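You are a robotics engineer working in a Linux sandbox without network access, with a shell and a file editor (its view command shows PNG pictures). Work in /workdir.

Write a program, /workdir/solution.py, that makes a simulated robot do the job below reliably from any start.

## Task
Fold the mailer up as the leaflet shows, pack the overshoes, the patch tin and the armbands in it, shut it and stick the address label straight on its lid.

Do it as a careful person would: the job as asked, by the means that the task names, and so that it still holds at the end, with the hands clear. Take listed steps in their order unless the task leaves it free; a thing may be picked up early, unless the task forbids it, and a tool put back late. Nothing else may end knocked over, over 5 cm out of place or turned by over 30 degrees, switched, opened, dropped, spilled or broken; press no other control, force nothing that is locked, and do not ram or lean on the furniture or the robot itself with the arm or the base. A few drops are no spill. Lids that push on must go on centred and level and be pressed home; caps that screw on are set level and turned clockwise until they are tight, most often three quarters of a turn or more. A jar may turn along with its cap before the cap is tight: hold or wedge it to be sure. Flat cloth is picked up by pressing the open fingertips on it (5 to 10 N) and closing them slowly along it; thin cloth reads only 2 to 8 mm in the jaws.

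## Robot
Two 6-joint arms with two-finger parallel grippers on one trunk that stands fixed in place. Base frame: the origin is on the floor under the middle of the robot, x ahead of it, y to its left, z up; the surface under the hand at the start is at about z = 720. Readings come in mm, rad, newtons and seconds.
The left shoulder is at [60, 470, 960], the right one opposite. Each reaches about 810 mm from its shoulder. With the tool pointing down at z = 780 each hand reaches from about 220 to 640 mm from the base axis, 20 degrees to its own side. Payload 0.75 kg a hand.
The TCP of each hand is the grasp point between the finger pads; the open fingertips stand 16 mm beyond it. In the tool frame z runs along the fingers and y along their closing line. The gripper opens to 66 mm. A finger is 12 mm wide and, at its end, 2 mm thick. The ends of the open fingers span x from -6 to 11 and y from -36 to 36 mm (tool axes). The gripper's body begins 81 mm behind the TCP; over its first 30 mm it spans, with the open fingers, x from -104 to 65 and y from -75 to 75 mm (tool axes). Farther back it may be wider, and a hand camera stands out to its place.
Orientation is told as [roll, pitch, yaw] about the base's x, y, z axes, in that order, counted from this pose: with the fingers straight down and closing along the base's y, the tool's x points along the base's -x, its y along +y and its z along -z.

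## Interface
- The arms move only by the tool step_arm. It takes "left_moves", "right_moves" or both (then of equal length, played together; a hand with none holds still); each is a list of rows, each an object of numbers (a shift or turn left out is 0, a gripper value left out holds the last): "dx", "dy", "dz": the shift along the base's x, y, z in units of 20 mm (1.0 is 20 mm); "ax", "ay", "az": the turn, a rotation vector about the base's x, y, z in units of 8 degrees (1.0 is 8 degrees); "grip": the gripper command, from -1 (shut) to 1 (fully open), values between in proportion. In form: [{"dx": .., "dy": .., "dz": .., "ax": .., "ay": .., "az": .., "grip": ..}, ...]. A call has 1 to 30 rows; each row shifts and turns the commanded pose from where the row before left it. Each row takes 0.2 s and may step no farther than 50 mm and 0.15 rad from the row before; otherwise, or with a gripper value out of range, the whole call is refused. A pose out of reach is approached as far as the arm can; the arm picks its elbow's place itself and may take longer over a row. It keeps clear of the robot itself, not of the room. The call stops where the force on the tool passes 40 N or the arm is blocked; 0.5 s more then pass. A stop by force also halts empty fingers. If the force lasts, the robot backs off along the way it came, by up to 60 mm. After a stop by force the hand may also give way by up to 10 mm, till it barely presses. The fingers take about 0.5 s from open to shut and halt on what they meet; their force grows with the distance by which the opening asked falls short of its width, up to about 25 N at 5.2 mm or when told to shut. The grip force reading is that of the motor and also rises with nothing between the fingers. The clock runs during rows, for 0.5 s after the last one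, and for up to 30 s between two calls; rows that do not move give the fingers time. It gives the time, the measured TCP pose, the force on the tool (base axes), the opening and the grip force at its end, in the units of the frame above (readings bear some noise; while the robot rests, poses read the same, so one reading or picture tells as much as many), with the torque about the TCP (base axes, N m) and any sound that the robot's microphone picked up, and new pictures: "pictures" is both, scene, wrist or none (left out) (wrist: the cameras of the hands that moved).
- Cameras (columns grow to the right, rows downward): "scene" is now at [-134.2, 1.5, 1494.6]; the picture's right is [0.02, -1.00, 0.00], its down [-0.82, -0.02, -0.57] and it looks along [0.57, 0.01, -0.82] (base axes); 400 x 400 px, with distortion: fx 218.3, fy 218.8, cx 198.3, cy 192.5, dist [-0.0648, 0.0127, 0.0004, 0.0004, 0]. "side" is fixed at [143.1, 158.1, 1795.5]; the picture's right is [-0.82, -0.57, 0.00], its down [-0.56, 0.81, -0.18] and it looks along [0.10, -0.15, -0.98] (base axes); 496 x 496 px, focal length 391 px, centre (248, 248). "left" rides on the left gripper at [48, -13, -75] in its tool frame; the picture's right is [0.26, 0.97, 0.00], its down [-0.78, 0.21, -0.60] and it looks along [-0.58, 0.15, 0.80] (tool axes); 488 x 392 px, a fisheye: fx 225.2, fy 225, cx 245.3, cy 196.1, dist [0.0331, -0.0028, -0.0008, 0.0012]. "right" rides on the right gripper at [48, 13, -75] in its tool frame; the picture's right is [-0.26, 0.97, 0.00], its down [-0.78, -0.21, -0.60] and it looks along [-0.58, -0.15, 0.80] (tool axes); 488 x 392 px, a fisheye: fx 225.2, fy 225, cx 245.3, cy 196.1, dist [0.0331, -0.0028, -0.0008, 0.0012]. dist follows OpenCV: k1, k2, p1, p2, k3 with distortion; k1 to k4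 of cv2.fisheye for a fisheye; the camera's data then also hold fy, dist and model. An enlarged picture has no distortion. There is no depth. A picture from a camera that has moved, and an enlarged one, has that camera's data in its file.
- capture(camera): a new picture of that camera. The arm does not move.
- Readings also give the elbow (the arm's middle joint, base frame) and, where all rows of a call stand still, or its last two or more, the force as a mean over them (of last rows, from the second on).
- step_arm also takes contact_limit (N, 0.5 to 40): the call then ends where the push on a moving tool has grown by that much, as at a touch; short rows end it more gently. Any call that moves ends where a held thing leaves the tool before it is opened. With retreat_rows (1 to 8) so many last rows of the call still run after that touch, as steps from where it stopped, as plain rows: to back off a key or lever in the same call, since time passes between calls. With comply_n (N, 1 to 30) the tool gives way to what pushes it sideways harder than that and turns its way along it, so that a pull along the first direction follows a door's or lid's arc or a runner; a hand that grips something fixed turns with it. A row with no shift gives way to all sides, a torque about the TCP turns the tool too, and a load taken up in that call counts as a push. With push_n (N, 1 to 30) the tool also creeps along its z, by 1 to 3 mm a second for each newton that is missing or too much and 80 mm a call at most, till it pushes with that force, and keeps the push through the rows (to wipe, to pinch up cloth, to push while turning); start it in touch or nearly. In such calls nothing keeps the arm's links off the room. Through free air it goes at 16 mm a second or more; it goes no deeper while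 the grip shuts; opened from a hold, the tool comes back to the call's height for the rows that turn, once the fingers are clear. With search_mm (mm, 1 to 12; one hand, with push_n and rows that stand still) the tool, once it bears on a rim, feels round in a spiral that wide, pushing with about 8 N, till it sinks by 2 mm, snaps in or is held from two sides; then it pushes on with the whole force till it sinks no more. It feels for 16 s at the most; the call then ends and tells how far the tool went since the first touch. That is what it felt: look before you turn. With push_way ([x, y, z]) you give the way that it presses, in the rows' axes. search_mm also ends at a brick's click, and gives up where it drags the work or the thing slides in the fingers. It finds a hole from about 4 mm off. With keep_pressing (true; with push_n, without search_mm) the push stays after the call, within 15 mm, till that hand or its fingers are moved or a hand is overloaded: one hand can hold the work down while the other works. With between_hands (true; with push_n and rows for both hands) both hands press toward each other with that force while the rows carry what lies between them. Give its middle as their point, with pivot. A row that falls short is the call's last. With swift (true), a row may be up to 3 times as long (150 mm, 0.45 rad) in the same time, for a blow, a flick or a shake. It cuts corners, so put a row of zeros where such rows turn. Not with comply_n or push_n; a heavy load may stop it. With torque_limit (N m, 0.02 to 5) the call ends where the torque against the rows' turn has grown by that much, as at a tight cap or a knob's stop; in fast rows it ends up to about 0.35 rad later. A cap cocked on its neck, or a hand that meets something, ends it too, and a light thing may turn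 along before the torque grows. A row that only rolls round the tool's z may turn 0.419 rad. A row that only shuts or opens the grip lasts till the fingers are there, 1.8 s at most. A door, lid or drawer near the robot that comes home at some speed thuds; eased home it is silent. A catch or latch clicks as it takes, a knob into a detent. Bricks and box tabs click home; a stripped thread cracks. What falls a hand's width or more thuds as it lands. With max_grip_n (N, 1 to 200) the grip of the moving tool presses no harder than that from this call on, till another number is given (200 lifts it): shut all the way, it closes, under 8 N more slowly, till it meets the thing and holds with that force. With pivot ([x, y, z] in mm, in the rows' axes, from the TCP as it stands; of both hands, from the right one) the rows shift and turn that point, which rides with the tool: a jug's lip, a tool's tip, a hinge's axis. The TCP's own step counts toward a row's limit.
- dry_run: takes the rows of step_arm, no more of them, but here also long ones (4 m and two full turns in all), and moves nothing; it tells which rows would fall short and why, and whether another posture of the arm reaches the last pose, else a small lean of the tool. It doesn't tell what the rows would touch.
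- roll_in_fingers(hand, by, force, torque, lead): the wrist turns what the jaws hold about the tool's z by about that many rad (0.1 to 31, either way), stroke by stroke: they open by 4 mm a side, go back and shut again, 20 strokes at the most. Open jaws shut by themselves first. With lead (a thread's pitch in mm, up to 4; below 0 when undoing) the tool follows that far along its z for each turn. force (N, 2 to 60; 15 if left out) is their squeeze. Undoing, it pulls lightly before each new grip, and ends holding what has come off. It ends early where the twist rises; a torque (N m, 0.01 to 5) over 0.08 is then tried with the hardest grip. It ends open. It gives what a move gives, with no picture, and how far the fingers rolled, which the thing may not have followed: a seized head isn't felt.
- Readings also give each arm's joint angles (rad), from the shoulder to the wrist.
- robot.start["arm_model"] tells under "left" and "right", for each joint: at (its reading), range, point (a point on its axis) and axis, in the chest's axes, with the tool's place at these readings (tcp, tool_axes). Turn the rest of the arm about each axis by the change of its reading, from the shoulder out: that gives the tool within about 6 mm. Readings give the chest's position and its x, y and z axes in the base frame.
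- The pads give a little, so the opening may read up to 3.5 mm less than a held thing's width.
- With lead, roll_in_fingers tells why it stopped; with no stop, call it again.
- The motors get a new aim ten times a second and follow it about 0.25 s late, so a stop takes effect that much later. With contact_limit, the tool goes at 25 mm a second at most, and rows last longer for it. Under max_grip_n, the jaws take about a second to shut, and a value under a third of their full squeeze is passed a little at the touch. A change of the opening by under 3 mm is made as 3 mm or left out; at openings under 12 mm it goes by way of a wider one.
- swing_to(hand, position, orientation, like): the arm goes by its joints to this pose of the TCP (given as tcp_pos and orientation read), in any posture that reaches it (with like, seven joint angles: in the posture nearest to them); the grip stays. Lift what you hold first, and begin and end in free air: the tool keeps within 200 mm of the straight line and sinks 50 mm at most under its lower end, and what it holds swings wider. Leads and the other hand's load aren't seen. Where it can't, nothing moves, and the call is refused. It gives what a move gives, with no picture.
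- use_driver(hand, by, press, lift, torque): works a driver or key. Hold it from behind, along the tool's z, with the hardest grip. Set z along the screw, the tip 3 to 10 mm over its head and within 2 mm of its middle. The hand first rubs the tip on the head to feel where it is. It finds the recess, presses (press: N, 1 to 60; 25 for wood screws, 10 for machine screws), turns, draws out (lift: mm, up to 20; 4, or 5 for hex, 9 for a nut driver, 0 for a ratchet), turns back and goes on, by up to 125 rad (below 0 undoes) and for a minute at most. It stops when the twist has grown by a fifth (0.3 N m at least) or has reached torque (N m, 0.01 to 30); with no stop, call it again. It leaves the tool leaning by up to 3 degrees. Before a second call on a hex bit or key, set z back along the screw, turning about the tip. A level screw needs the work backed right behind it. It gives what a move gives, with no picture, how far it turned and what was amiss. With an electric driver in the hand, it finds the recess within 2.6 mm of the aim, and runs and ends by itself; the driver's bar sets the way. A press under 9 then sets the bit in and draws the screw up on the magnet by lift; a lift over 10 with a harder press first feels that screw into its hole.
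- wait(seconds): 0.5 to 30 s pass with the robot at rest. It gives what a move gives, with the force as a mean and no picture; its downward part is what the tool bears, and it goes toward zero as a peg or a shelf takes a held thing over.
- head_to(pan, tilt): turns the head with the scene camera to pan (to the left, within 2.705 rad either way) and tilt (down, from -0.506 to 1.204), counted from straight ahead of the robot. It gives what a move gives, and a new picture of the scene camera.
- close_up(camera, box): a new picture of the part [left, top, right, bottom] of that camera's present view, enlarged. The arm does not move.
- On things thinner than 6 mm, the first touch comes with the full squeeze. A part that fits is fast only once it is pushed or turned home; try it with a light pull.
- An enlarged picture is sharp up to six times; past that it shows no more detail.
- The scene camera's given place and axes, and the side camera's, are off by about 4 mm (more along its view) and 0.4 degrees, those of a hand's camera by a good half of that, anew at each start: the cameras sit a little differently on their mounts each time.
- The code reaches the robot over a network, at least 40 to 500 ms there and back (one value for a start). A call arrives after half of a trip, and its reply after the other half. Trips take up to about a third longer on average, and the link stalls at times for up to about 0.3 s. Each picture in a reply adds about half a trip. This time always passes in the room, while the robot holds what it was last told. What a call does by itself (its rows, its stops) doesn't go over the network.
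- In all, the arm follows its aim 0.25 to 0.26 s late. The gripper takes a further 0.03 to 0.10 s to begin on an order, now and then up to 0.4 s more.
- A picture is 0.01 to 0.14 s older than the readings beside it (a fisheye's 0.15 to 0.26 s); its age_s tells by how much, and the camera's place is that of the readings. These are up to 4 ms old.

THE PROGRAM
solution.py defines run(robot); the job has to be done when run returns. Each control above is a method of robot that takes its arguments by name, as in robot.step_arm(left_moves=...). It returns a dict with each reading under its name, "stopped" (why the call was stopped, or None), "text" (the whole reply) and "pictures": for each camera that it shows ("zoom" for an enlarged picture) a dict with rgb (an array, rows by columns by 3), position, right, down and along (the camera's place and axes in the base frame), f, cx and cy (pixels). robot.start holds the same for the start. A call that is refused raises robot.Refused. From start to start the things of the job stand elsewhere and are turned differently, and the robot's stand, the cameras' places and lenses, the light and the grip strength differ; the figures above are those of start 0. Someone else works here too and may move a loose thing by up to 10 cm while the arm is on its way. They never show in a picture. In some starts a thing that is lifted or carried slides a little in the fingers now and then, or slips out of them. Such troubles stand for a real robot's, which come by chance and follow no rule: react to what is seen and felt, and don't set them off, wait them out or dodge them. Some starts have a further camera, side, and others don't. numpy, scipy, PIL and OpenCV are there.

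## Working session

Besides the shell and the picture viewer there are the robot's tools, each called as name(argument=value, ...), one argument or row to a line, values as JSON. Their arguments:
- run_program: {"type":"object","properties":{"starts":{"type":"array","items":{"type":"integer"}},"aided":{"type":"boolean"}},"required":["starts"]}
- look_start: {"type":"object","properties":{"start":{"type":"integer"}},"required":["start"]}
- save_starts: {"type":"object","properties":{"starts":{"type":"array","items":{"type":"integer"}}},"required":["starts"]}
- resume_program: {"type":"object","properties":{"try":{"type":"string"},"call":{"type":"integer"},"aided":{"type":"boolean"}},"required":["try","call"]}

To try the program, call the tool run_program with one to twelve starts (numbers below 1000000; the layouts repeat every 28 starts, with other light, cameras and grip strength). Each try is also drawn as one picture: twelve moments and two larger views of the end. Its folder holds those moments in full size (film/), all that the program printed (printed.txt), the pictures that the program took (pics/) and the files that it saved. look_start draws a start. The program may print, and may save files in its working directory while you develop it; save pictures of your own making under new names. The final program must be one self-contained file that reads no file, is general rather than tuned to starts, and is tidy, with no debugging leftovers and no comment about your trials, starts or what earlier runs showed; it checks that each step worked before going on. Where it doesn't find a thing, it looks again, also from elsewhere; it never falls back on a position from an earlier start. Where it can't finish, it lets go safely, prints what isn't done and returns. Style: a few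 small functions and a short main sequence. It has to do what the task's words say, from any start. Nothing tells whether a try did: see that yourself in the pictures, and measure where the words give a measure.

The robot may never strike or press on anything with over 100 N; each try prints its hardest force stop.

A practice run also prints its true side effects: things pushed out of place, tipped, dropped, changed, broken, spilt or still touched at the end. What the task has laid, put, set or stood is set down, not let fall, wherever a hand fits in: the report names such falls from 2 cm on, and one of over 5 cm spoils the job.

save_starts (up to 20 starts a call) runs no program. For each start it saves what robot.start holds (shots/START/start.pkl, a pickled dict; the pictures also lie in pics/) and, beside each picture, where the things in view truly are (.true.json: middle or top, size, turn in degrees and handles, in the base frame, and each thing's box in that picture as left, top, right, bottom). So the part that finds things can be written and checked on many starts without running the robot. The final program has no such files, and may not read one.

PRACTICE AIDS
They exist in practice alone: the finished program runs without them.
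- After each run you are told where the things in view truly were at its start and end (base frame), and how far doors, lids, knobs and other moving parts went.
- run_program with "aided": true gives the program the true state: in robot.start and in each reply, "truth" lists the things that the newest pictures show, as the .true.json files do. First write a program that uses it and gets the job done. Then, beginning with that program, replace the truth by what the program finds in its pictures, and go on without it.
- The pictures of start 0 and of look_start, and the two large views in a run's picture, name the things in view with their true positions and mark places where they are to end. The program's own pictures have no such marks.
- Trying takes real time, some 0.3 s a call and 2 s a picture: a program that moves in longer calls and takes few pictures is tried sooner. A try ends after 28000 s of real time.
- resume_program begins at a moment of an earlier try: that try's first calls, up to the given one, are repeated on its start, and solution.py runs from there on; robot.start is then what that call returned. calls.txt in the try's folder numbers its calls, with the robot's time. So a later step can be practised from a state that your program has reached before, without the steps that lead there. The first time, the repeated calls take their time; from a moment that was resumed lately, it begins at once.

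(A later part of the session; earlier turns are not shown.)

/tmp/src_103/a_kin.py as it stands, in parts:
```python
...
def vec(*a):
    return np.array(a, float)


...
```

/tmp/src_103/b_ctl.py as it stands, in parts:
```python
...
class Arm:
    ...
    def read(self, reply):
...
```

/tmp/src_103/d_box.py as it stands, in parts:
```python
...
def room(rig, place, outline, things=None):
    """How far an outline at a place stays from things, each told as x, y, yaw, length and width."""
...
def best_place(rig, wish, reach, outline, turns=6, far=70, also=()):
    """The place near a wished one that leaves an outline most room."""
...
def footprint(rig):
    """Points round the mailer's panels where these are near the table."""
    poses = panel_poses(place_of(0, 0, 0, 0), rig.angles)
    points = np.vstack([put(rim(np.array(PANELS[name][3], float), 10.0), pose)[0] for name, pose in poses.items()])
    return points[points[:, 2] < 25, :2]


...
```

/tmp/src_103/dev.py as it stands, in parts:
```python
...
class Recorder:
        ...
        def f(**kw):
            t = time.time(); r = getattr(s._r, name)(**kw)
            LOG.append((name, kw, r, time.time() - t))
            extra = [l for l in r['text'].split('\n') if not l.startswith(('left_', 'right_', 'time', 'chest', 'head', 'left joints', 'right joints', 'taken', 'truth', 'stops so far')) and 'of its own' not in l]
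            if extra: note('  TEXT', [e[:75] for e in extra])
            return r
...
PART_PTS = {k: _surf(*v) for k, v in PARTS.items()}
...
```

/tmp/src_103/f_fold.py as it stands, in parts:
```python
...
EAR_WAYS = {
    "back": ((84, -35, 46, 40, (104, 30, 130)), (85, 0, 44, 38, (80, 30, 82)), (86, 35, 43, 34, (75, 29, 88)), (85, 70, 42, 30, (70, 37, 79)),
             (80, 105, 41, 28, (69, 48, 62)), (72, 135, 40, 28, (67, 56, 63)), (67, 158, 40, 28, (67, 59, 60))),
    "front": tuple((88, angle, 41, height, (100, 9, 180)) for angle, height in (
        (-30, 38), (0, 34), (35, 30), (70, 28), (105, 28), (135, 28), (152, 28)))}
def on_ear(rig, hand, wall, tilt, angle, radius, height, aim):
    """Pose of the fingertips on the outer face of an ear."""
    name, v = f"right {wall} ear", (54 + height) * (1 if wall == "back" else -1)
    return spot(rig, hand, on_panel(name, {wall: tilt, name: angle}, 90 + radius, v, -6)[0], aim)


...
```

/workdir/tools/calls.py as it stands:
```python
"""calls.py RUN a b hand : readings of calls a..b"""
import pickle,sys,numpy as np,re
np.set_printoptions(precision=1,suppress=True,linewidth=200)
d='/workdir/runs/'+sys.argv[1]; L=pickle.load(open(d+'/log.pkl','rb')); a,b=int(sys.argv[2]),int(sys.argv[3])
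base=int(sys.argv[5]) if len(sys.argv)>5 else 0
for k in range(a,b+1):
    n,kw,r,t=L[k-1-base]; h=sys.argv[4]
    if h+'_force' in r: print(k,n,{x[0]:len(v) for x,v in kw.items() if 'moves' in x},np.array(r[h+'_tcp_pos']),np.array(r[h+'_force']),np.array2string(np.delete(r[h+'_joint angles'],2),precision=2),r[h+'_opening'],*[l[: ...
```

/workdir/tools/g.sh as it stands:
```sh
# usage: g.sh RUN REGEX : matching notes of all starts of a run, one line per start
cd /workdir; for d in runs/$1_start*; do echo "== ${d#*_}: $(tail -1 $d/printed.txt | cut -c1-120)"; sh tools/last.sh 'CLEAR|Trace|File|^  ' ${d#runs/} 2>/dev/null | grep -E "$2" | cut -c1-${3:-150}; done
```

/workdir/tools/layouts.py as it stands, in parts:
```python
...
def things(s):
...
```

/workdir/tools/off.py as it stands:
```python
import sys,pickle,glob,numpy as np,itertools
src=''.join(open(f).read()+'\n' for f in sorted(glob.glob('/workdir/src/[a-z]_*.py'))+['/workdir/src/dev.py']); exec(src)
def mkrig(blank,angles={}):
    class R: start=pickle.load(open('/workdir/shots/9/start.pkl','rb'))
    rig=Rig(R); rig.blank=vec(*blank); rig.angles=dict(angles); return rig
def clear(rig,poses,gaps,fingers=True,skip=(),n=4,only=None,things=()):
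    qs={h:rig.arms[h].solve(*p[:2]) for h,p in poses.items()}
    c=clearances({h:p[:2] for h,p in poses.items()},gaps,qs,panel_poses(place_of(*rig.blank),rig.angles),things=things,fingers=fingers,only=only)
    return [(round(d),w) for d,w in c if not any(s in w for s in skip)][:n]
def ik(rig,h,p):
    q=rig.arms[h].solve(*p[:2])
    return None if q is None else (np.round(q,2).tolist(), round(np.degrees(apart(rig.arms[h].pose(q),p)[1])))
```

```bash
cd /workdir && cat src/dev.py && cat tools/final.py
```

```text
# ---------------------------------------------------------------- development harness
import pickle, time, traceback, os, copy
np.set_printoptions(precision=1, suppress=True, linewidth=200)
LOG = []; NOTE = []
def note(*a):
    NOTE.append(f"[{BASE + len(LOG)}] " + " ".join(str(x) for x in a))
BASE = 0
class Recorder:
    def __init__(s, robot):
        global AIDED; AIDED = 'truth' in robot.start
        s._r = robot; s.start = robot.start; s.Refused = robot.Refused
    def __getattr__(s, name):
        def f(**kw):
            t = time.time(); r = getattr(s._r, name)(**kw)
            LOG.append((name, kw, r, time.time() - t))
            extra = [l for l in r['text'].split('\n') if not l.startswith(('left_', 'right_', 'time', 'chest', 'head', 'left joints', 'right joints', 'taken', 'truth', 'stops so far')) and 'of its own' not in l]
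            if extra: note('  TEXT', [e[:75] for e in extra])
            return r
        return f
def dev_save():
    pickle.dump([(n, k, {a: b for a, b in r.items() if a != 'pictures'}, t) for n, k, r, t in LOG], open('log.pkl', 'wb')); pickle.dump((LOOKS, WRIST), open('looks.pkl', 'wb')); open('notes.txt', 'w').write('\n'.join(NOTE) + '\n')
def checkpoint(rig, name):
    r = rig.robot; rig.robot = None
    pickle.dump((BASE + len(LOG), rig.__dict__ | {'arms': {h: a.__dict__ for h, a in rig.arms.items()}}), open(f'cp_{name}.pkl', 'wb')); rig.robot = r
    note('CHECKPOINT', name)
def restore(robot, run, name):
    global BASE
    BASE, d = pickle.load(open(f'/workdir/runs/{run}/cp_{name}.pkl', 'rb'))
    rig = Rig.__new__(Rig); rig.clicks = 0; rig.taken = {}; rig.gains = {}; rig.tray = vec(390, 15, -90); rig.__dict__.update(d); rig.robot = robot
    for h, a in d['arms'].items():
        arm = Arm.__new__(Arm); arm.bent = np.zeros(6); arm.sure = False; arm.__dict__.update(a); rig.arms[h] = arm
    return rig
def dbg(rig, point, half=130, cam='side', tag=''):
    """debug picture; also notes the truth"""
    if cam == 'side':
        pic = rig.side; u, v = project(pic, point); w = max(42, pic['f'] * half / ((point - pic['position']) @ pic['along']))
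        u, v = np.clip([u, v], w, 496 - w)
        r = rig.call('close_up', camera='side', box=[int(u - w), int(v - w), int(u + w), int(v + w)])
    else:
        scene_zoom(rig, point, half); r = LOG[-1][2]
    note(tag, truth_line(r))
    return r
def truth_line(r):
    T = r.get('truth') or []
    sh = lambda n: ''.join(w[0].upper() if w in ('left', 'right') else w[:2] for w in n.split()[1:])
    return ' '.join([f"{sh(t['name'])}={t['now']:.0f}" for t in T if 'now' in t and abs(t['now']) > 0.6] + [f"{t['name']}@{t['centre']},{t['yaw']},{t.get('tilt')}" for t in T if t['name'] == 'mailer'])
def true_state(rig, tag=None, half=150, given=None):
    """box pose (calibrated frame) and hinge angles from the truth of a side zoom"""
    r = {'truth': given} if given else dbg(rig, vec(*rig.blank[:2], 760), half, tag=tag or '')
    if given: note(tag, truth_line(r))
    T = {t['name']: t for t in r['truth']}
    piv = {'mailer': (0, 0), 'mailer front wall': (0, -54), 'mailer back wall': (0, 54), 'mailer left outer wall': (-93.3, 0), 'mailer right outer wall': (93.3, 0)}
    have = [n for n in piv if n in T]
    if 'mailer' in T:
        m = T['mailer']
        f = lambda x: np.r_[np.concatenate([(rot_z(np.radians(x[2]))[:2, :2] @ piv[n] + x[:2] - np.array(T[n].get('pivot', T[n]['centre'])[:2])) for n in have]), x[2] - m['yaw']]
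        x = least_squares(f, np.r_[m['centre'][:2], m['yaw']]).x
        if not hasattr(rig, 'true_off'): rig.true_off = rig.blank - x; note('true_off', rig.true_off)
        rig.blank = x + rig.true_off
    rig.true_things = getattr(rig, 'true_things', {}) | {t[0]: t for t in true_things(r['truth'])}
    rig.true = getattr(rig, 'true', {}) | {TRUE_NAMES[n[7:]]: t['now'] for n, t in T.items() if 'now' in t}
    return rig.true
TRUE_NAMES = {'front wall': 'front', 'back wall': 'back', 'lid': 'lid', 'tuck flap': 'flap'}
for _h in SIDE:
    for _a, _b in (('front ear',) * 2, ('back ear',) * 2, ('lid wing', 'wing'), ('outer wall', 'outer'), ('wall top', 'top'), ('inner wall', 'inner')):
        TRUE_NAMES[f'{_h} {_a}'] = f'{_h} {_b}'
PARTS = {'rail': ((-26, -75, -127), (19, 75, -95)), 'd405': ((-112, -23, -152), (-58, 23, -100)), 'mount': ((-58, -15, -166), (-24, 15, -116)),
         'fish': ((33, -24, -104), (61, 24, -80)), 'stalk': ((16, -21, -126), (56, 21, -101)), 'motor': ((-32, -37, -186), (24, 37, -127)), 'wrist': ((-38, -36, -250), (30, 36, -186))}
def _surf(lo, hi, d=12):
    g = np.stack(np.meshgrid(*[np.linspace(a, b, max(2, int((b - a) / d) + 1)) for a, b in zip(lo, hi)], indexing='ij'), -1).reshape(-1, 3)
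    return g[((g == lo) | (g == hi)).any(1)]
PART_PTS = {k: _surf(*v) for k, v in PARTS.items()}
def finger_pts(gap, s):
    out = []
    for d in list(np.arange(0, 71, 3.5)) + [82, 95]:
        e = min(d, 68)
        for x in np.linspace(-4.85 - .36 * e, 4.85 + .2 * e, 4):
            for y in (min(.1 * d, 7), 2.5 + .42 * e): out.append((x, s * (gap / 2 + y), -d))
    return np.array(out)
def box_dist(P, lo, hi):
    q = np.abs(P - (np.array(lo) + hi) / 2) - (np.array(hi) - lo) / 2
    return np.linalg.norm(np.maximum(q, 0), axis=-1) + np.minimum(q.max(-1), 0)
def poly_dist(P, poly):
    A = np.array(poly, float); B = np.roll(A, -1, 0); d = B - A
    w = P[:, None, :2] - A; t = np.clip((w * d).sum(-1) / (d * d).sum(-1), 0, 1)
    e = np.linalg.norm(w - t[..., None] * d, axis=-1).min(1)
    cross = ((A[:, 1] > P[:, None, 1]) != (B[:, 1] > P[:, None, 1])) & (P[:, None, 0] < A[:, 0] + w[..., 1] * d[:, 0] / (d[:, 1] + 1e-9))
    return np.hypot(np.where(cross.sum(1) % 2, 0, e), np.maximum(np.abs(P[:, 2]) - 1.5, 0))
def clearances(poses, gaps, qs=None, panels=None, things=(), fingers=False, only=None, far=30):
    """poses: hand -> fingertip pose. Returns sorted list of (distance, what)"""
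    out = []; W = {}
    for h, (p, R) in poses.items():
        W[h] = {k: v @ R.T + p for k, v in PART_PTS.items()}
        W[h]['finger'] = np.vstack([finger_pts(gaps[h], s) for s in (1, -1)]) @ R.T + p
        if qs and qs.get(h) is not None:
            pts = chain(h, qs[h])[2]; d = unit(pts[3] - pts[2]); a = unit(np.cross(d, [0, 0, 1])); b = np.cross(d, a)
            W[h]['fore'] = np.array([pts[2] + t * (pts[3] - pts[2]) + 36 * (i * a + j * b) for t in np.linspace(0, 1, 16) for i, j in ((1, 0), (-1, 0), (0, 1), (0, -1), (.8, .8), (-.8, .8), (.8, -.8), (-.8, -.8))])
    pc = {n: (p + R @ vec(*np.mean(PANELS[n][3], 0), 0), np.linalg.norm(np.array(PANELS[n][3]) - np.mean(PANELS[n][3], 0), axis=1).max()) for n, (p, R) in (panels or {}).items()}
    for h in (only or poses):
        for k, P in W[h].items():
            m = P.mean(0); rad = np.linalg.norm(P - m, axis=1).max() + far
            if k != 'finger': out.append((P[:, 2].min() - TABLE, f'{h} {k}-table'))
            if m[0] - rad < 182 and m[2] - rad < 835: out.append((box_dist(P, (-400, -700, 773), (182, 700, 835)).min(), f'{h} {k}-deck'))
            if m[0] + rad > 575: out.append((np.maximum(np.maximum((575 - P[:, 0]) * .875 + (P[:, 2] - 720) * .485, P[:, 2] - 995), np.abs(P[:, 1] - 40) - 290).min(), f'{h} {k}-leaflet'))
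            for n, c, size, yaw in things:
                if P[:, 2].min() < c[2] + size[2] / 2 + far and np.linalg.norm(m - c) < rad + np.linalg.norm(size) / 2:
                    out.append((box_dist((P - c) @ rot_z(np.radians(yaw)), -np.array(size) / 2, np.array(size) / 2).min(), f'{h} {k}-{n}'))
            if panels and (fingers or k != 'finger'):
                for n, (p, R) in panels.items():
                    if np.linalg.norm(m - pc[n][0]) < rad + pc[n][1]:
                        L = (P - p) @ R; L = L[np.abs(L[:, 2]) < far + 2]
                        if len(L): out.append((poly_dist(L, PANELS[n][3]).min(), f'{h} {k}-{n}'))
            for o, (p, R) in poses.items():
                if o != h and np.linalg.norm(m - p + 125 * R[:, 2]) < rad + 135:
                    L = (P - p) @ R
                    for k2, (lo, hi) in PARTS.items(): out.append((box_dist(L, lo, hi).min(), f'{h} {k}-{o} {k2}'))
    if len(poses) == 2 and np.linalg.norm(poses['left'][0] - poses['right'][0]) < 200:
        out.append((np.linalg.norm(W['left']['finger'][::3, None] - W['right']['finger'][None, ::3], axis=-1).min(), 'finger-finger'))
    return sorted(out)
def true_things(T):
    out = []
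    for t in T:
        if t['name'] in ('overshoes', 'patch tin', 'armbands', 'small order board', 'label feeder'): out.append((t['name'], np.array(t['centre']), t['size'], t['yaw']))
    return out
FINGERS = True
def caller():
    import sys
    f = sys._getframe(2); st = []; sw = f.f_code.co_name == 'swing'
    while f:
        if f.f_code.co_name not in ('_checked', 'move', 'swing', 'run', '<module>', 'settle', 'one', 'f') and 'sol' in f.f_code.co_filename: st.append(f'{f.f_code.co_name}:{f.f_lineno}')
        f = f.f_back
    return '<'.join(st[:2]) + (' swing' if sw else '')
_play = Rig.play
def _checked(self, full, jaws={}):
    worst = {}; who = caller(); paths = {h: [q for q, _ in P] for h, P in full.items()}
    n = len(next(iter(paths.values())))
    for k in sorted(set(list(range(0, n, 2)) + [n - 1])):
        qs = {h: paths[h][k] if h in paths else a.q for h, a in self.arms.items()}
        for d, w in clearances({h: a.pose(qs[h]) for h, a in self.arms.items()}, {h: a.opening + (jaws.get(h, a.opening) - a.opening) * k / n for h, a in self.arms.items()}, qs, panels=panel_poses(place_of(*self.blank), self.angles) if hasattr(self,'angles') and self.blank is not None else None, things=list(getattr(self, 'true_things', {}).values()), only=list(paths), far=8, fingers=who.endswith('swing'))[:3]:
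            if d < 6 and not ('finger-' in w and w.split('-')[1] in ('overshoes', 'patch tin', 'armbands', 'small order board')): worst[w] = min(worst.get(w, 99), round(d))
    for h, P in paths.items():
        m = min(abs(q[4]) for q in P)
        if m < 0.15: worst[h + ' q5'] = round(float(m), 2)
    if worst: note('  CLEAR', who, {k.replace('right','R').replace('left','L'): v for k, v in worst.items()})
    return _play(self, full, jaws)
if globals().get("CHECK", False): Rig.play = _checked
def where(rig, hand, finger=0):
    a = rig.arms[hand]; p, R = a.pose(); at, B = place_of(*rig.blank)
    return B.T @ (p + R[:, 1] * SIDE[hand] * finger * a.gap / 2 - at) * [SIDE[hand], 1, 1]
AIDED = False; WRIST = []; LOOKS = []; REP = True
def true_now(r):
    T = {t['name']: t for t in r.get('truth') or []}
    return T, {TRUE_NAMES[n[7:]]: t['now'] for n, t in T.items() if 'now' in t}
def rep(rig, tag, hand=None, finger=0, half=230):
    if hand: note(tag, where(rig, hand, finger), rig.arms[hand].force, round(rig.arms[hand].gap, 1))
    if AIDED and REP: scene_zoom(rig, vec(*rig.blank[:2], 770), 260); note('     ', truth_line(LOG[-1][2]))
def seen(rig, last, doubt, unsure):
    r = LOG[-1][2]; T, A = true_now(r); off = ''
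    if 'mailer' in T:
        m = np.r_[T['mailer']['centre'][:2], T['mailer']['yaw']]
        if not hasattr(rig, 'true_off'): rig.true_off = rig.blank - m
        off = (rig.blank - m - rig.true_off).round()
        note('      ', truth_line(r))
    names = list(unsure) + [k for k in (('lid', 'flap') if is_tray(rig) else ('back', 'front')) if k not in unsure and (is_tray(rig) or rig.angles.get(k, 0) > 5)]
    note('SEE', caller().split('<')[-1].split(':')[0], rig.blank.round(), 'moved', (rig.blank - last).round(), 'err', off, 'doubt', round(doubt), *[f"{k}:{rig.angles[k]:.0f}/{A.get(k, '')}" for k in names])
    pic = nudged(r['pictures']['zoom'], rig.scene_error)
    LOOKS.append(dict(call=BASE + len(LOG), where=caller(), pic=pic, last=last, blank=rig.blank.copy(), angles=dict(rig.angles), true=A, unsure=unsure, doubt=doubt, off=off))

_joints = Arm.joints
def _joints2(self, pose, near=None):
    q = _joints(self, pose, near); e = np.degrees(apart(self.pose(q), pose)[1])
    if e > 6 and not (NOTE and 'leant' in NOTE[-1]): note('  CLEAR', caller(), {self.hand[0].upper() + ' leant': -round(e)})
    return q
Arm.joints = _joints2

def label_truth(rig, tag):
    if not AIDED: return
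    scene_zoom(rig,vec(*rig.arms['right'].pose()[0][:2],790) if 'pe' in str(tag) or 'pin' in str(tag) else vec(*rig.blank[:2],790),100); r=LOG[-1][2]
    note(tag,[(t['centre'],t['yaw'],t['tilt'],t.get('foot_top_z')) for t in r.get('truth') or [] if t['name']=='address label'],truth_line(r))
def caller_of(e): return '>'.join(f'{f.name}:{f.lineno}' for f in [f for f in traceback.extract_tb(e.__traceback__) if f.name not in('move','swing','joints','<dictcomp>','<module>','one','play','work','_joints2')][-3:])

def go_on(robot, run, name, first, last=None):
    """resume: steps first..last (1-based) from a checkpoint"""
    rig = restore(Recorder(robot), run, name)
    try:
        for k in range(first - 1, last or len(STEPS)):
            attempt(rig, *STEPS[k]); checkpoint(rig, f's{k + 1}')
        print('DONE')
    except Exception as e: print(caller_of(e), repr(e)[:150]); note(traceback.format_exc())
    finally: dev_save()
"""build the clean single file: python3 tools/final.py [out]"""
import ast, glob, re, sys
HOOKS = ('note', 'rep', 'seen', 'checkpoint', 'label_truth', 'WRIST.append')
src = "\n\n\n".join(open(f).read().strip("\n") for f in sorted(glob.glob('/workdir/src/[a-z]_*.py'))) + "\n"
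head = open('/workdir/src/head.txt').read()
tree = ast.parse(src); lines = src.split("\n")
hits = [n for n in ast.walk(tree) if isinstance(n, ast.Expr) and isinstance(n.value, ast.Call) and ast.unparse(n.value.func) in HOOKS]
for n in sorted(hits, key=lambda n: (-n.lineno, -n.col_offset)):
    assert n.lineno == n.end_lineno
    l = lines[n.lineno - 1]; a, b = l[:n.col_offset], l[n.end_col_offset:]
    assert not b.strip(), l
    lines[n.lineno - 1] = a.rstrip().rstrip(';') if a.strip() else "@@DROP"
out = head + "\n".join(l for l in lines if l != "@@DROP").replace("def main(robot)", "def run(robot)")
tree = ast.parse(out)
import builtins
defined = {n.name for n in ast.walk(tree) if isinstance(n, (ast.FunctionDef, ast.ClassDef))} | {n.id for n in ast.walk(tree) if isinstance(n, ast.Name) and isinstance(n.ctx, ast.Store)} \
    | {n.arg for n in ast.walk(tree) if isinstance(n, ast.arg)} | {(a.asname or a.name) for n in ast.walk(tree) if isinstance(n, (ast.Import, ast.ImportFrom)) for a in n.names} \
    | {n.name for n in ast.walk(tree) if isinstance(n, ast.ExceptHandler)} | set(dir(builtins))
used = {n.id for n in ast.walk(tree) if isinstance(n, ast.Name) and isinstance(n.ctx, ast.Load)} | {n.attr for n in ast.walk(tree) if isinstance(n, ast.Attribute)}
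print('undefined:', {n.id for n in ast.walk(tree) if isinstance(n, ast.Name)} - defined)
print('unused:', sorted(n for n in defined - used - set(dir(builtins)) if n not in ('_', '__init__', 'run', None)))
for f in ast.walk(tree):
    if isinstance(f, ast.FunctionDef):
        st = {n.id for n in ast.walk(f) if isinstance(n, ast.Name) and isinstance(n.ctx, ast.Store)} | {a.arg for a in f.args.args}
        ld = {n.id for n in ast.walk(f) if isinstance(n, ast.Name) and isinstance(n.ctx, ast.Load)}
        if st - ld - {'_', 'self'}: print('  unused local in', f.name, st - ld - {'_', 'self'})
print(len(out.split("\n")), 'lines; longest', max(map(len, out.split("\n"))))
open(sys.argv[1] if len(sys.argv) > 1 else '/workdir/solution.py', 'w').write(out)
```

```bash
cd /workdir && cat > /tmp/ear.py <<'E'
exec(open('/workdir/tools/off.py').read())
rig=mkrig((385,0,-90),{'back':86,'front':52})
rig.arms['right'].opening=0
for wall in ('back','front'):
  for w in EAR_WAYS[wall]:
    p,R=on_ear(rig,'right',wall,*w)
    out=[]
    for k in ('fish','stalk','rail','d405'):
        P=PART_PTS[k]@R.T+p; i=P[:,2].argmin(); low=P[P[:,2]<800]
        out.append(f"{k} low {np.round(P[i]-[385,0,720])} far {np.round(low[:,1].min()) if len(low) else ''}")
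    print(wall,w,'|',' | '.join(out), ik(rig,'right',(p,R)))
E
python3 /tmp/ear.py; sh tools/g.sh 103_start137 'SEE (fold_back|crease_back)|back ear'
```

```text
back (84, -35, 46, 40, (104, 30, 130)) | fish low [ 118. -217.   75.] far -217.0 | stalk low [ 120. -222.   96.] far  | rail low [  54. -227.   95.] far  | d405 low [  48. -149.  146.] far  ([0.51, 0.81, 1.39, 0.66, 0.91, -2.17], 0)
back (85, 0, 44, 38, (80, 30, 82)) | fish low [  26. -222.   77.] far -229.0 | stalk low [  27. -229.   98.] far  | rail low [ -21. -186.  110.] far  | d405 low [  39. -130.  154.] far  ([0.56, 0.65, 1.73, 0.8, 0.54, -1.52], 0)
back (86, 35, 43, 34, (75, 29, 88)) | fish low [   3. -218.   75.] far -221.0 | stalk low [   3. -224.   96.] far  | rail low [ -50. -185.  103.] far  | d405 low [   1. -123.  149.] far  ([0.63, 0.6, 1.83, 0.82, 0.43, -1.61], 0)
back (85, 70, 42, 30, (70, 37, 79)) | fish low [ -28. -198.   60.] far -216.0 | stalk low [ -29. -207.   80.] far  | rail low [ -75. -162.   92.] far  | d405 low [ -16. -115.  147.] far  ([0.68, 0.59, 1.96, 1.49, 0.32, -2.09], 0)
back (80, 105, 41, 28, (69, 48, 62)) | fish low [  -3. -186.   43.] far -203.0 | stalk low [  -9. -197.   61.] far -214.0 | rail low [  54. -194.   79.] far -194.0 | d405 low [  33. -131.  144.] far  ([0.69, 0.64, 2.0, 2.15, 0.45, -2.44], 0)
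back (72, 135, 40, 28, (67, 56, 63)) | fish low [  10. -167.   31.] far -185.0 | stalk low [   2. -179.   47.] far -198.0 | rail low [  63. -180.   71.] far -180.0 | d405 low [  36. -124.  141.] far  ([0.7, 0.71, 1.97, 2.39, 0.59, -2.69], 0)
back (67, 158, 40, 28, (67, 59, 60)) | fish low [  22. -155.   22.] far -174.0 | stalk low [  13. -168.   37.] far -188.0 | rail low [  75. -172.   60.] far -197.0 | d405 low [  51. -120.  134.] far  ([0.69, 0.76, 1.9, 2.4, 0.63, -2.65], 0)
front (88, -30, 41, 38, (100, 9, 180)) | fish low [ -18. -158.  112.] far  | stalk low [ -22. -159.  134.] far  | rail low [ -60. -211.  120.] far  | d405 low [-136. -161.  135.] far  ([0.91, 0.5, 1.9, 0.2, 0.64, -2.39], 0)
front (88, 0, 41, 34, (100, 9, 180)) | fish low [   2. -167.  109.] far  | stalk low [  -3. -167.  130.] far  | rail low [ -40. -220.  117.] far  | d405 low [-116. -169.  132.] far  ([0.86, 0.53, 1.87, 0.2, 0.65, -2.44], 0)
front (88, 35, 41, 30, (100, 9, 180)) | fish low [  27. -163.  106.] far  | stalk low [  22. -163.  127.] far  | rail low [ -15. -216.  114.] far  | d405 low [ -92. -165.  129.] far  ([0.82, 0.58, 1.79, 0.2, 0.69, -2.47], 0)
front (88, 70, 41, 28, (100, 9, 180)) | fish low [  45. -146.  104.] far  | stalk low [  40. -146.  126.] far  | rail low [   3. -198.  113.] far  | d405 low [ -74. -148.  128.] far  ([0.81, 0.64, 1.67, 0.19, 0.75, -2.46], 0)
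front (88, 105, 41, 28, (100, 9, 180)) | fish low [  49. -121.  105.] far  | stalk low [  45. -121.  126.] far  | rail low [   8. -174.  113.] far  | d405 low [ -69. -123.  128.] far  ([0.84, 0.69, 1.56, 0.17, 0.8, -2.41], 0)
front (88, 135, 41, 28, (100, 9, 180)) | fish low [  41. -101.  104.] far  | stalk low [  37. -101.  126.] far  | rail low [  -0. -154.  112.] far  | d405 low [ -77. -104.  127.] far  ([0.88, 0.72, 1.51, 0.16, 0.82, -2.36], 0)
front (88, 152, 41, 28, (100, 9, 180)) | fish low [ 33. -93. 104.] far  | stalk low [ 28. -93. 125.] far  | rail low [  -9. -145.  112.] far  | d405 low [-86. -95. 127.] far  ([0.91, 0.72, 1.5, 0.16, 0.82, -2.34], 0)
== start137_start*: tail: cannot open 'runs/103_start137_start*/printed.txt' for reading: No such file or directory
```

```bash
cd /workdir && cat /tmp/places.py; cat tools/layouts.py | head -30; cat tools/g.sh; python3 tools/calls.py 2>&1 | head -5; grep -n "SEE\|ear" runs/103_start137/notes.txt | sed -n 1,40p | cut -c1-170
```

```text
exec(open('/workdir/tools/off.py').read())
sys.path.insert(0,'/workdir/tools')
from layouts import things
import time
S2={'back':85,'front':50,'left back ear':90,'right back ear':90}
S5={'back':90,'front':90,'left back ear':90,'right back ear':90,'left front ear':90,'left outer':90,'left top':90,'left inner':90}
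for s in range(28):
    T,o=things(s); rig=mkrig((300,0,-90))
    l=T['address label']; b=o['small order board']; f=o['label feeder']
    rig.obstacles={'board':(*b[1][:2],b[3],b[2][0],b[2][1]),'label':(*l['centre'][:2],l['yaw'],60,80),'feeder':(*f[1][:2],f[3],120,118),'leaflet':(670,0,0,100,620)}
    out=[]; t=time.time()
    def go(p):
        r=route(rig,p); fp=footprint(rig); out.append(f'{p.astype(int)} {min(room(rig,x,fp) for x in r):3.0f}'); rig.blank=p
    rig.blank=best_place(rig,vec(302,0,-90),(0,16),np.vstack([footprint(rig),[(-185,165),(-185,195)]]))
    rig.angles={'back':55}; go(best_place(rig,vec(385,0,-90),(0,0),footprint(rig)))
    rig.angles=S2; go(places_for_side(rig,'left')[1]); rig.angles=S5; a,b_=places_for_side(rig,'right'); go(b_); p=on_side(rig,'right',45, 22, 36, 26, 15, 66); c=[(x,'      roll '+w[6:]) for x,w in clear(rig,{'right':p},{'right':66},things=[f,('label',vec(*l['centre']),(60,80,1),l['yaw'])],fingers=False,n=6) if 'label' in w]; go(a)
    th=[f,('label',vec(*l['centre']),(60,80,1),l['yaw'])]
    for u,v,z,lean in ((240,-22,130,38),(240,-22,45,38),(226,-22,20,38),(206,-22,18,38),(190,-10,28,30)):
        p=spot(rig,'right',(u,v,z),leaning(lean,0),-1,60)
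        c+=[x for x in clear(rig,{'right':p},{'right':60},things=th,fingers=False,n=6) if any(k in x[1] for k in ('feeder','label','deck'))]
    d={}
    for x,w in c: d[w[6:]]=min(d.get(w[6:],99),x)
    print(s,' | '.join(out),{k:v for k,v in d.items() if v<22},round(time.time()-t,1))
import sys; sys.path.insert(0,'/workdir/tools')
import numpy as np
from truth import truth
def rect(c,size,yaw):
    a=np.radians(yaw); R=np.array([[np.cos(a),-np.sin(a)],[np.sin(a),np.cos(a)]])
    return np.array([[1,1],[1,-1],[-1,-1],[-1,1]])*np.array(size[:2])/2@R.T+np.array(c[:2])
def things(s):
    T=truth(s); out={}
    for n in ('overshoes','patch tin','armbands','small order board','label feeder'):
        if n in T: out[n]=(n,np.array(T[n]['centre']),T[n]['size'],T[n]['yaw'])
    if 'label feeder' not in out:
        l=T['address label']; a=np.radians(l['yaw']+90)
        out['label feeder']=('label feeder',np.r_[np.array(l['centre'][:2])+43*np.array([np.cos(a),np.sin(a)]),757.5],[120,118,75],l['yaw'])
    if 'small order board' not in out:
        a,b=np.array(T['overshoes']['centre']),np.array(T['armbands']['centre']); out['small order board']=('small order board',np.r_[((a*1.1+b)/2.1)[:2],724.5],[270,150,9],np.degrees(np.arctan2(*(a-b)[1::-1])))
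    return T,out
if __name__=='__main__':
    for s in range(28):
        T,o=things(s); row=[]
        def span(n,x0,x1):
            P=rect(*o[n][1:]); Q=np.vstack([np.linspace(a,b,60) for a,b in zip(P,np.roll(P,-1,0))]); Q=Q[(Q[:,0]>x0)&(Q[:,0]<x1)]
            return (Q[:,1].min(),Q[:,1].max()) if len(Q) else (700,-700)
        for xc in (290,330,375):
            row.append((int(span('small order board',xc-55,xc+55)[0]),int(span('label feeder',xc-55,xc+55)[1])))
        m=T['mailer']
        print(s,m['centre'][:2],m['yaw'],'|',row,[a-b for a,b in row],'feeder',o['label feeder'][1][:2].round(),'all',int(span('small order board',0,900)[0]),int(span('label feeder',0,900)[1]))
# usage: g.sh RUN REGEX : matching notes of all starts of a run, one line per start
cd /workdir; for d in runs/$1_start*; do echo "== ${d#*_}: $(tail -1 $d/printed.txt | cut -c1-120)"; sh tools/last.sh 'CLEAR|Trace|File|^  ' ${d#runs/} 2>/dev/null | grep -E "$2" | cut -c1-${3:-150}; done
Traceback (most recent call last):
  File "/workdir/tools/calls.py", line 4, in <module>
    d='/workdir/runs/'+sys.argv[1]; L=pickle.load(open(d+'/log.pkl','rb')); a,b=int(sys.argv[2]),int(sys.argv[3])
                       ~~~~~~~~^^^
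IndexError: list index out of range
1:[3] search [285. 105. -54.] 0.6961109
9:[59] SEE approach [281. 100. -53.] moved [ 0.  0. -0.] err  doubt 29
11:[65] SEE lay_straight [296.  21. -84.] moved [-6.  1.  6.] err  doubt 38
12:[68] SEE approach [296.  21. -84.] moved [ 0. -0.  0.] err  doubt 39
14:[74] SEE lay_straight [299.  19. -89.] moved [-3. -1.  1.] err  doubt 41
15:[79] SEE approach [300.  19. -89.] moved [ 0. -0. -0.] err  doubt 45
16:[82] SEE raise_back_wall [300.  19. -89.] moved [-0. -0. -0.] err  doubt 47
20:[90] SEE pry [299.  19. -89.] moved [-0. -0.  0.] err  doubt 50 left wing:14/
21:[99] SEE approach [294.  14. -90.] moved [-6. -4. -1.] err  doubt 82
22:[102] SEE raise_back_wall [294.  14. -90.] moved [ 0. -0. -0.] err  doubt 87
24:[110] SEE raise_back_wall [300.  11. -89.] moved [ 6. -3.  1.] err  doubt 51 back:52/
38:[133] SEE crease_back_wall [378.  68. -98.] moved [-7.  0. -2.] err  doubt 73 back:86/ left wing:2/
40:[138] SEE approach [378.  68. -98.] moved [-0. -0. -0.] err  doubt 45 back:87/
41:[141] SEE lift_front_wall [378.  68. -98.] moved [-0.  0.  0.] err  doubt 56 back:86/
45:[148] SEE pry [378.  67. -98.] moved [ 0. -1. -0.] err  doubt 61 left front ear:16/ back:86/
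46:[155] SEE approach [374.  56. -98.] moved [ -4. -11.   0.] err  doubt 61 back:84/
47:[158] SEE hold_base [374.  56. -98.] moved [ 0. -0.  0.] err  doubt 58 back:84/
50:[166] SEE lift_front_wall [375.  56. -97.] moved [1. 0. 0.] err  doubt 61 front:20/ left front ear:31/ back:84/
52:[176] SEE raise_front_wall [ 374.   44. -102.] moved [ -1. -13.  -5.] err  doubt 46 front:48/ back:83/
54:[179] SEE approach [ 374.   44. -102.] moved [-0.  0. -0.] err  doubt 48 back:83/ front:49/
55:[182] SEE fold_back_ear [ 375.   43. -102.] moved [ 0. -1.  0.] err  doubt 55 back:83/ front:48/
56:[188] back ear [62.7 42.2 28. ] [-4.9 -3.6  6.6] 0.0
57:[190] SEE fold_ear [ 374.   42. -102.] moved [-0. -0. -0.] err  doubt 45 right back ear:88/ back:69/ front:49/
59:[199] SEE approach [ 375.   42. -102.] moved [ 1. -0. -0.] err  doubt 44 back:70/ front:48/
60:[202] SEE fold_back_ear [ 375.   42. -102.] moved [-0.  0.  0.] err  doubt 34 back:69/ front:48/
61:[207] back ear [50.5 46.8 37.5] [-7.   4.6  6.9] 0.0
62:[209] SEE fold_ear [ 375.   43. -102.] moved [0. 0. 0.] err  doubt 27 left back ear:90/ back:67/ front:48/
64:[218] SEE approach [ 375.   43. -102.] moved [-0.  0. -0.] err  doubt 40 back:67/ front:49/
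66:[225] SEE carry [385.  67. -97.] moved [ 0. -1. -1.] err  doubt 42 back:75/ front:88/
67:[230] front ear [ 59.7 -29.9  29.7] [ 7.6 -5.  -5.8] 0.0
68:[232] SEE fold_ear [385.  67. -97.] moved [-0.  0.  0.] err  doubt 39 left front ear:98/ back:75/ front:89/
69:[233] SEE carry [385.  67. -97.] moved [-0.  0. -0.] err  doubt 43 back:75/ front:89/
74:[247] SEE raise_side [389.  66. -98.] moved [ 4. -1. -0.] err  doubt 55 left outer:48/ left top:24/ back:76/ front:88/
75:[248] SEE carry [389.  66. -98.] moved [ 0.  0. -0.] err  doubt 58 back:76/ front:88/
77:[255] SEE right_back_wall [389.  66. -97.] moved [-0. -0.  0.] err  doubt 46 back:87/ front:88/
87:[268]   TEXT ['heard: click, click']
90:[274] SEE roll_side [388.  68. -97.] moved [-0.  2. -0.] err  doubt 31 back:89/ front:89/
92:[283] SEE approach [392.  72. -97.] moved [4. 4. 0.] err  doubt 40 back:89/ front:89/
94:[289] SEE carry [393.  70. -96.] moved [ 1. -2.  2.] err  doubt 77 back:89/ front:89/
95:[291] SEE carry [ 386.   67. -100.] moved [ 1. -1. -1.] err  doubt 77 back:90/ front:88/
```

```bash
cd /workdir && cat > /tmp/ear2.py <<'E'
exec(open('/workdir/tools/off.py').read())
rig=mkrig((385,0,-90),{'back':84,'front':52})
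rig.arms['right'].opening=0
for w in [(84,-35,46,40,(104,30,130)),(84,-35,46,40,(104,24,130)),(84,-35,46,40,(104,24,150)),(84,-35,46,40,(104,26,160)),(84,-35,46,40,(100,26,170)),(84,-35,46,44,(104,26,130)),
          (85,0,44,38,(80,30,82)),(85,0,44,38,(80,24,82)),(85,0,44,42,(80,25,82)),(86,35,43,34,(75,29,88)),(86,35,43,36,(75,24,88))]:
    p,R=on_ear(rig,'right','back',*w)
    P=PART_PTS['fish']@R.T+p; i=P[:,2].argmin()
    rig.angles['right back ear']=max(w[1],0)
    print(w,np.round(P[i]-[385,0,720]),clear(rig,{'right':(p,R)},{'right':0},skip=('table','back ear'),n=3),ik(rig,'right',(p,R)))
E
python3 /tmp/ear2.py
```

```text
(84, -35, 46, 40, (104, 30, 130)) [ 118. -217.   75.] [(8, 'right d405-right wing'), (10, 'right finger-right wing'), (18, 'right d405-lid')] ([0.51, 0.81, 1.39, 0.66, 0.91, -2.17], 0)
(84, -35, 46, 40, (104, 24, 130)) [ 117. -212.   85.] [(3, 'right d405-right wing'), (5, 'right finger-right wing'), (10, 'right d405-lid')] ([0.55, 0.81, 1.36, 0.51, 0.91, -2.03], 0)
(84, -35, 46, 40, (104, 24, 150)) [ 137. -202.   87.] [(8, 'right d405-right wing'), (8, 'right finger-right wing'), (14, 'right rail-right wing')] ([0.55, 0.8, 1.36, 0.51, 0.91, -2.38], 0)
(84, -35, 46, 40, (104, 26, 160)) [ 146. -196.   86.] [(6, 'right finger-right wing'), (14, 'right d405-right wing'), (14, 'right rail-right wing')] ([0.53, 0.8, 1.38, 0.56, 0.9, -2.6], 0)
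(84, -35, 46, 40, (100, 26, 170)) [ 151. -189.   91.] [(4, 'right finger-right wing'), (7, 'right rail-right wing'), (18, 'right rail-lid')] ([0.54, 0.78, 1.42, 0.57, 0.86, -2.8], 0)
(84, -35, 46, 44, (104, 26, 130)) [ 117. -214.   85.] [(7, 'right finger-right wing'), (9, 'right d405-right wing'), (14, 'right d405-lid')] ([0.53, 0.8, 1.37, 0.56, 0.92, -2.07], 0)
(85, 0, 44, 38, (80, 30, 82)) [  26. -222.   77.] [(7, 'right finger-right wing'), (11, 'right d405-flap'), (11, 'right d405-right wing')] ([0.56, 0.65, 1.73, 0.8, 0.54, -1.52], 0)
(85, 0, 44, 38, (80, 24, 82)) [  26. -218.   87.] [(2, 'right finger-right wing'), (3, 'right d405-flap'), (5, 'right d405-lid')] ([0.6, 0.66, 1.66, 0.55, 0.6, -1.26], 0)
(85, 0, 44, 42, (80, 25, 82)) [  27. -219.   89.] [(2, 'right finger-right wing'), (3, 'right d405-flap'), (10, 'right d405-lid')] ([0.59, 0.65, 1.67, 0.58, 0.59, -1.29], 0)
(86, 35, 43, 34, (75, 29, 88)) [   3. -218.   75.] [(5, 'right finger-right wing'), (18, 'right rail-right wing'), (22, 'right d405-right wing')] ([0.63, 0.6, 1.83, 0.82, 0.43, -1.61], 0)
(86, 35, 43, 36, (75, 24, 88)) [   4. -215.   86.] [(4, 'right finger-right wing'), (9, 'right rail-right wing'), (19, 'right d405-right wing')] ([0.65, 0.6, 1.77, 0.55, 0.49, -1.34], 0)
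```

```bash
cd /workdir && cat > /tmp/ear3.py <<'E'
exec(open('/workdir/tools/off.py').read())
sys.path.insert(0,'/workdir/tools')
from layouts import things
for s in range(28):
    T,o=things(s); rig=mkrig((300,0,-90))
    l=T['address label']; b=o['small order board']; f=o['label feeder']
    rig.obstacles={'board':(*b[1][:2],b[3],b[2][0],b[2][1]),'label':(*l['centre'][:2],l['yaw'],60,80),'feeder':(*f[1][:2],f[3],120,118),'leaflet':(670,0,0,100,620)}
    out=[]
    for extra in (np.zeros((0,2)),[(225,125),(235,90),(240,30),(235,-25)]):
        rig.angles={'back':55}
        p=best_place(rig,vec(385,0,-90),(0,0),np.vstack([footprint(rig),extra]))
        r=room(rig,p,footprint(rig))
        rig.blank=p+[-8,-15,-3]; rig.angles={'back':84,'front':50}
        th=[f,('label',vec(*l['centre']),(60,80,1),l['yaw'])]
        c=min([x[0] for w in EAR_WAYS['back'] for x in clear(rig,{'right':on_ear(rig,'right','back',*w)},{'right':0},things=th,fingers=False,n=9) if 'feeder' in x[1] or 'label' in x[1]]+[99])
        out.append(f'{p.astype(int)} room {r:.0f} fish {c}')
    print(s,' | '.join(out))
E
python3 /tmp/ear3.py
```

```text
0 [385 -32 -90] room 25 fish 34 | [385 -32 -90] room 25 fish 34
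1 [385  72 -90] room 21 fish 0 | [385  76 -84] room 26 fish 4
2 [385   0 -90] room 55 fish 99 | [385   0 -90] room 55 fish 99
3 [385 -80 -90] room 11 fish 29 | [385 -80 -90] room 11 fish 29
4 [385  28 -90] room 28 fish 21 | [385  32 -90] room 32 fish 25
5 [385  92 -90] room 11 fish 0 | [385 108 -90] room 27 fish 4
6 [385  72 -90] room 16 fish 3 | [385  84 -90] room 27 fish 4
7 [385  80 -90] room 10 fish 3 | [385  96 -90] room 26 fish 4
8 [385   0 -90] room 27 fish 15 | [385   4 -90] room 31 fish 18
9 [385  28 -90] room 8 fish 0 | [385  28 -90] room 8 fish 0
10 [385 -40 -90] room 22 fish 3 | [385 -36 -90] room 18 fish 4
11 [385  16 -90] room 25 fish 3 | [385  28 -87] room 19 fish 7
12 [385  60 -90] room 12 fish 3 | [385  68 -96] room 6 fish 3
13 [385  16 -90] room 14 fish 3 | [385  20 -90] room 11 fish 3
14 [385   0 -90] room 50 fish 38 | [385   0 -90] room 50 fish 38
15 [385   0 -90] room 37 fish 99 | [385   0 -90] room 37 fish 99
16 [385 -24 -90] room 28 fish 20 | [385 -24 -90] room 28 fish 20
17 [385  64 -90] room 25 fish 3 | [385  72 -90] room 32 fish 7
18 [385  64 -90] room 28 fish 0 | [385  72 -84] room 28 fish 7
19 [385  44 -90] room 28 fish 22 | [385  48 -90] room 32 fish 26
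20 [385 -72 -90] room 19 fish 99 | [385 -72 -90] room 19 fish 99
21 [385 -24 -90] room 27 fish 99 | [385 -24 -90] room 27 fish 99
22 [385  60 -90] room 23 fish 3 | [385  64 -90] room 20 fish 5
23 [385  56 -90] room 27 fish 3 | [385  68 -90] room 27 fish 13
24 [385  16 -90] room 27 fish 16 | [385  28 -90] room 39 fish 26
25 [385  68 -96] room 23 fish 3 | [385  72 -93] room 21 fish 3
26 [385   0 -90] room 71 fish 48 | [385   0 -90] room 71 fish 48
27 [385  72 -96] room 14 fish 0 | [385  88 -90] room 21 fish 3
```

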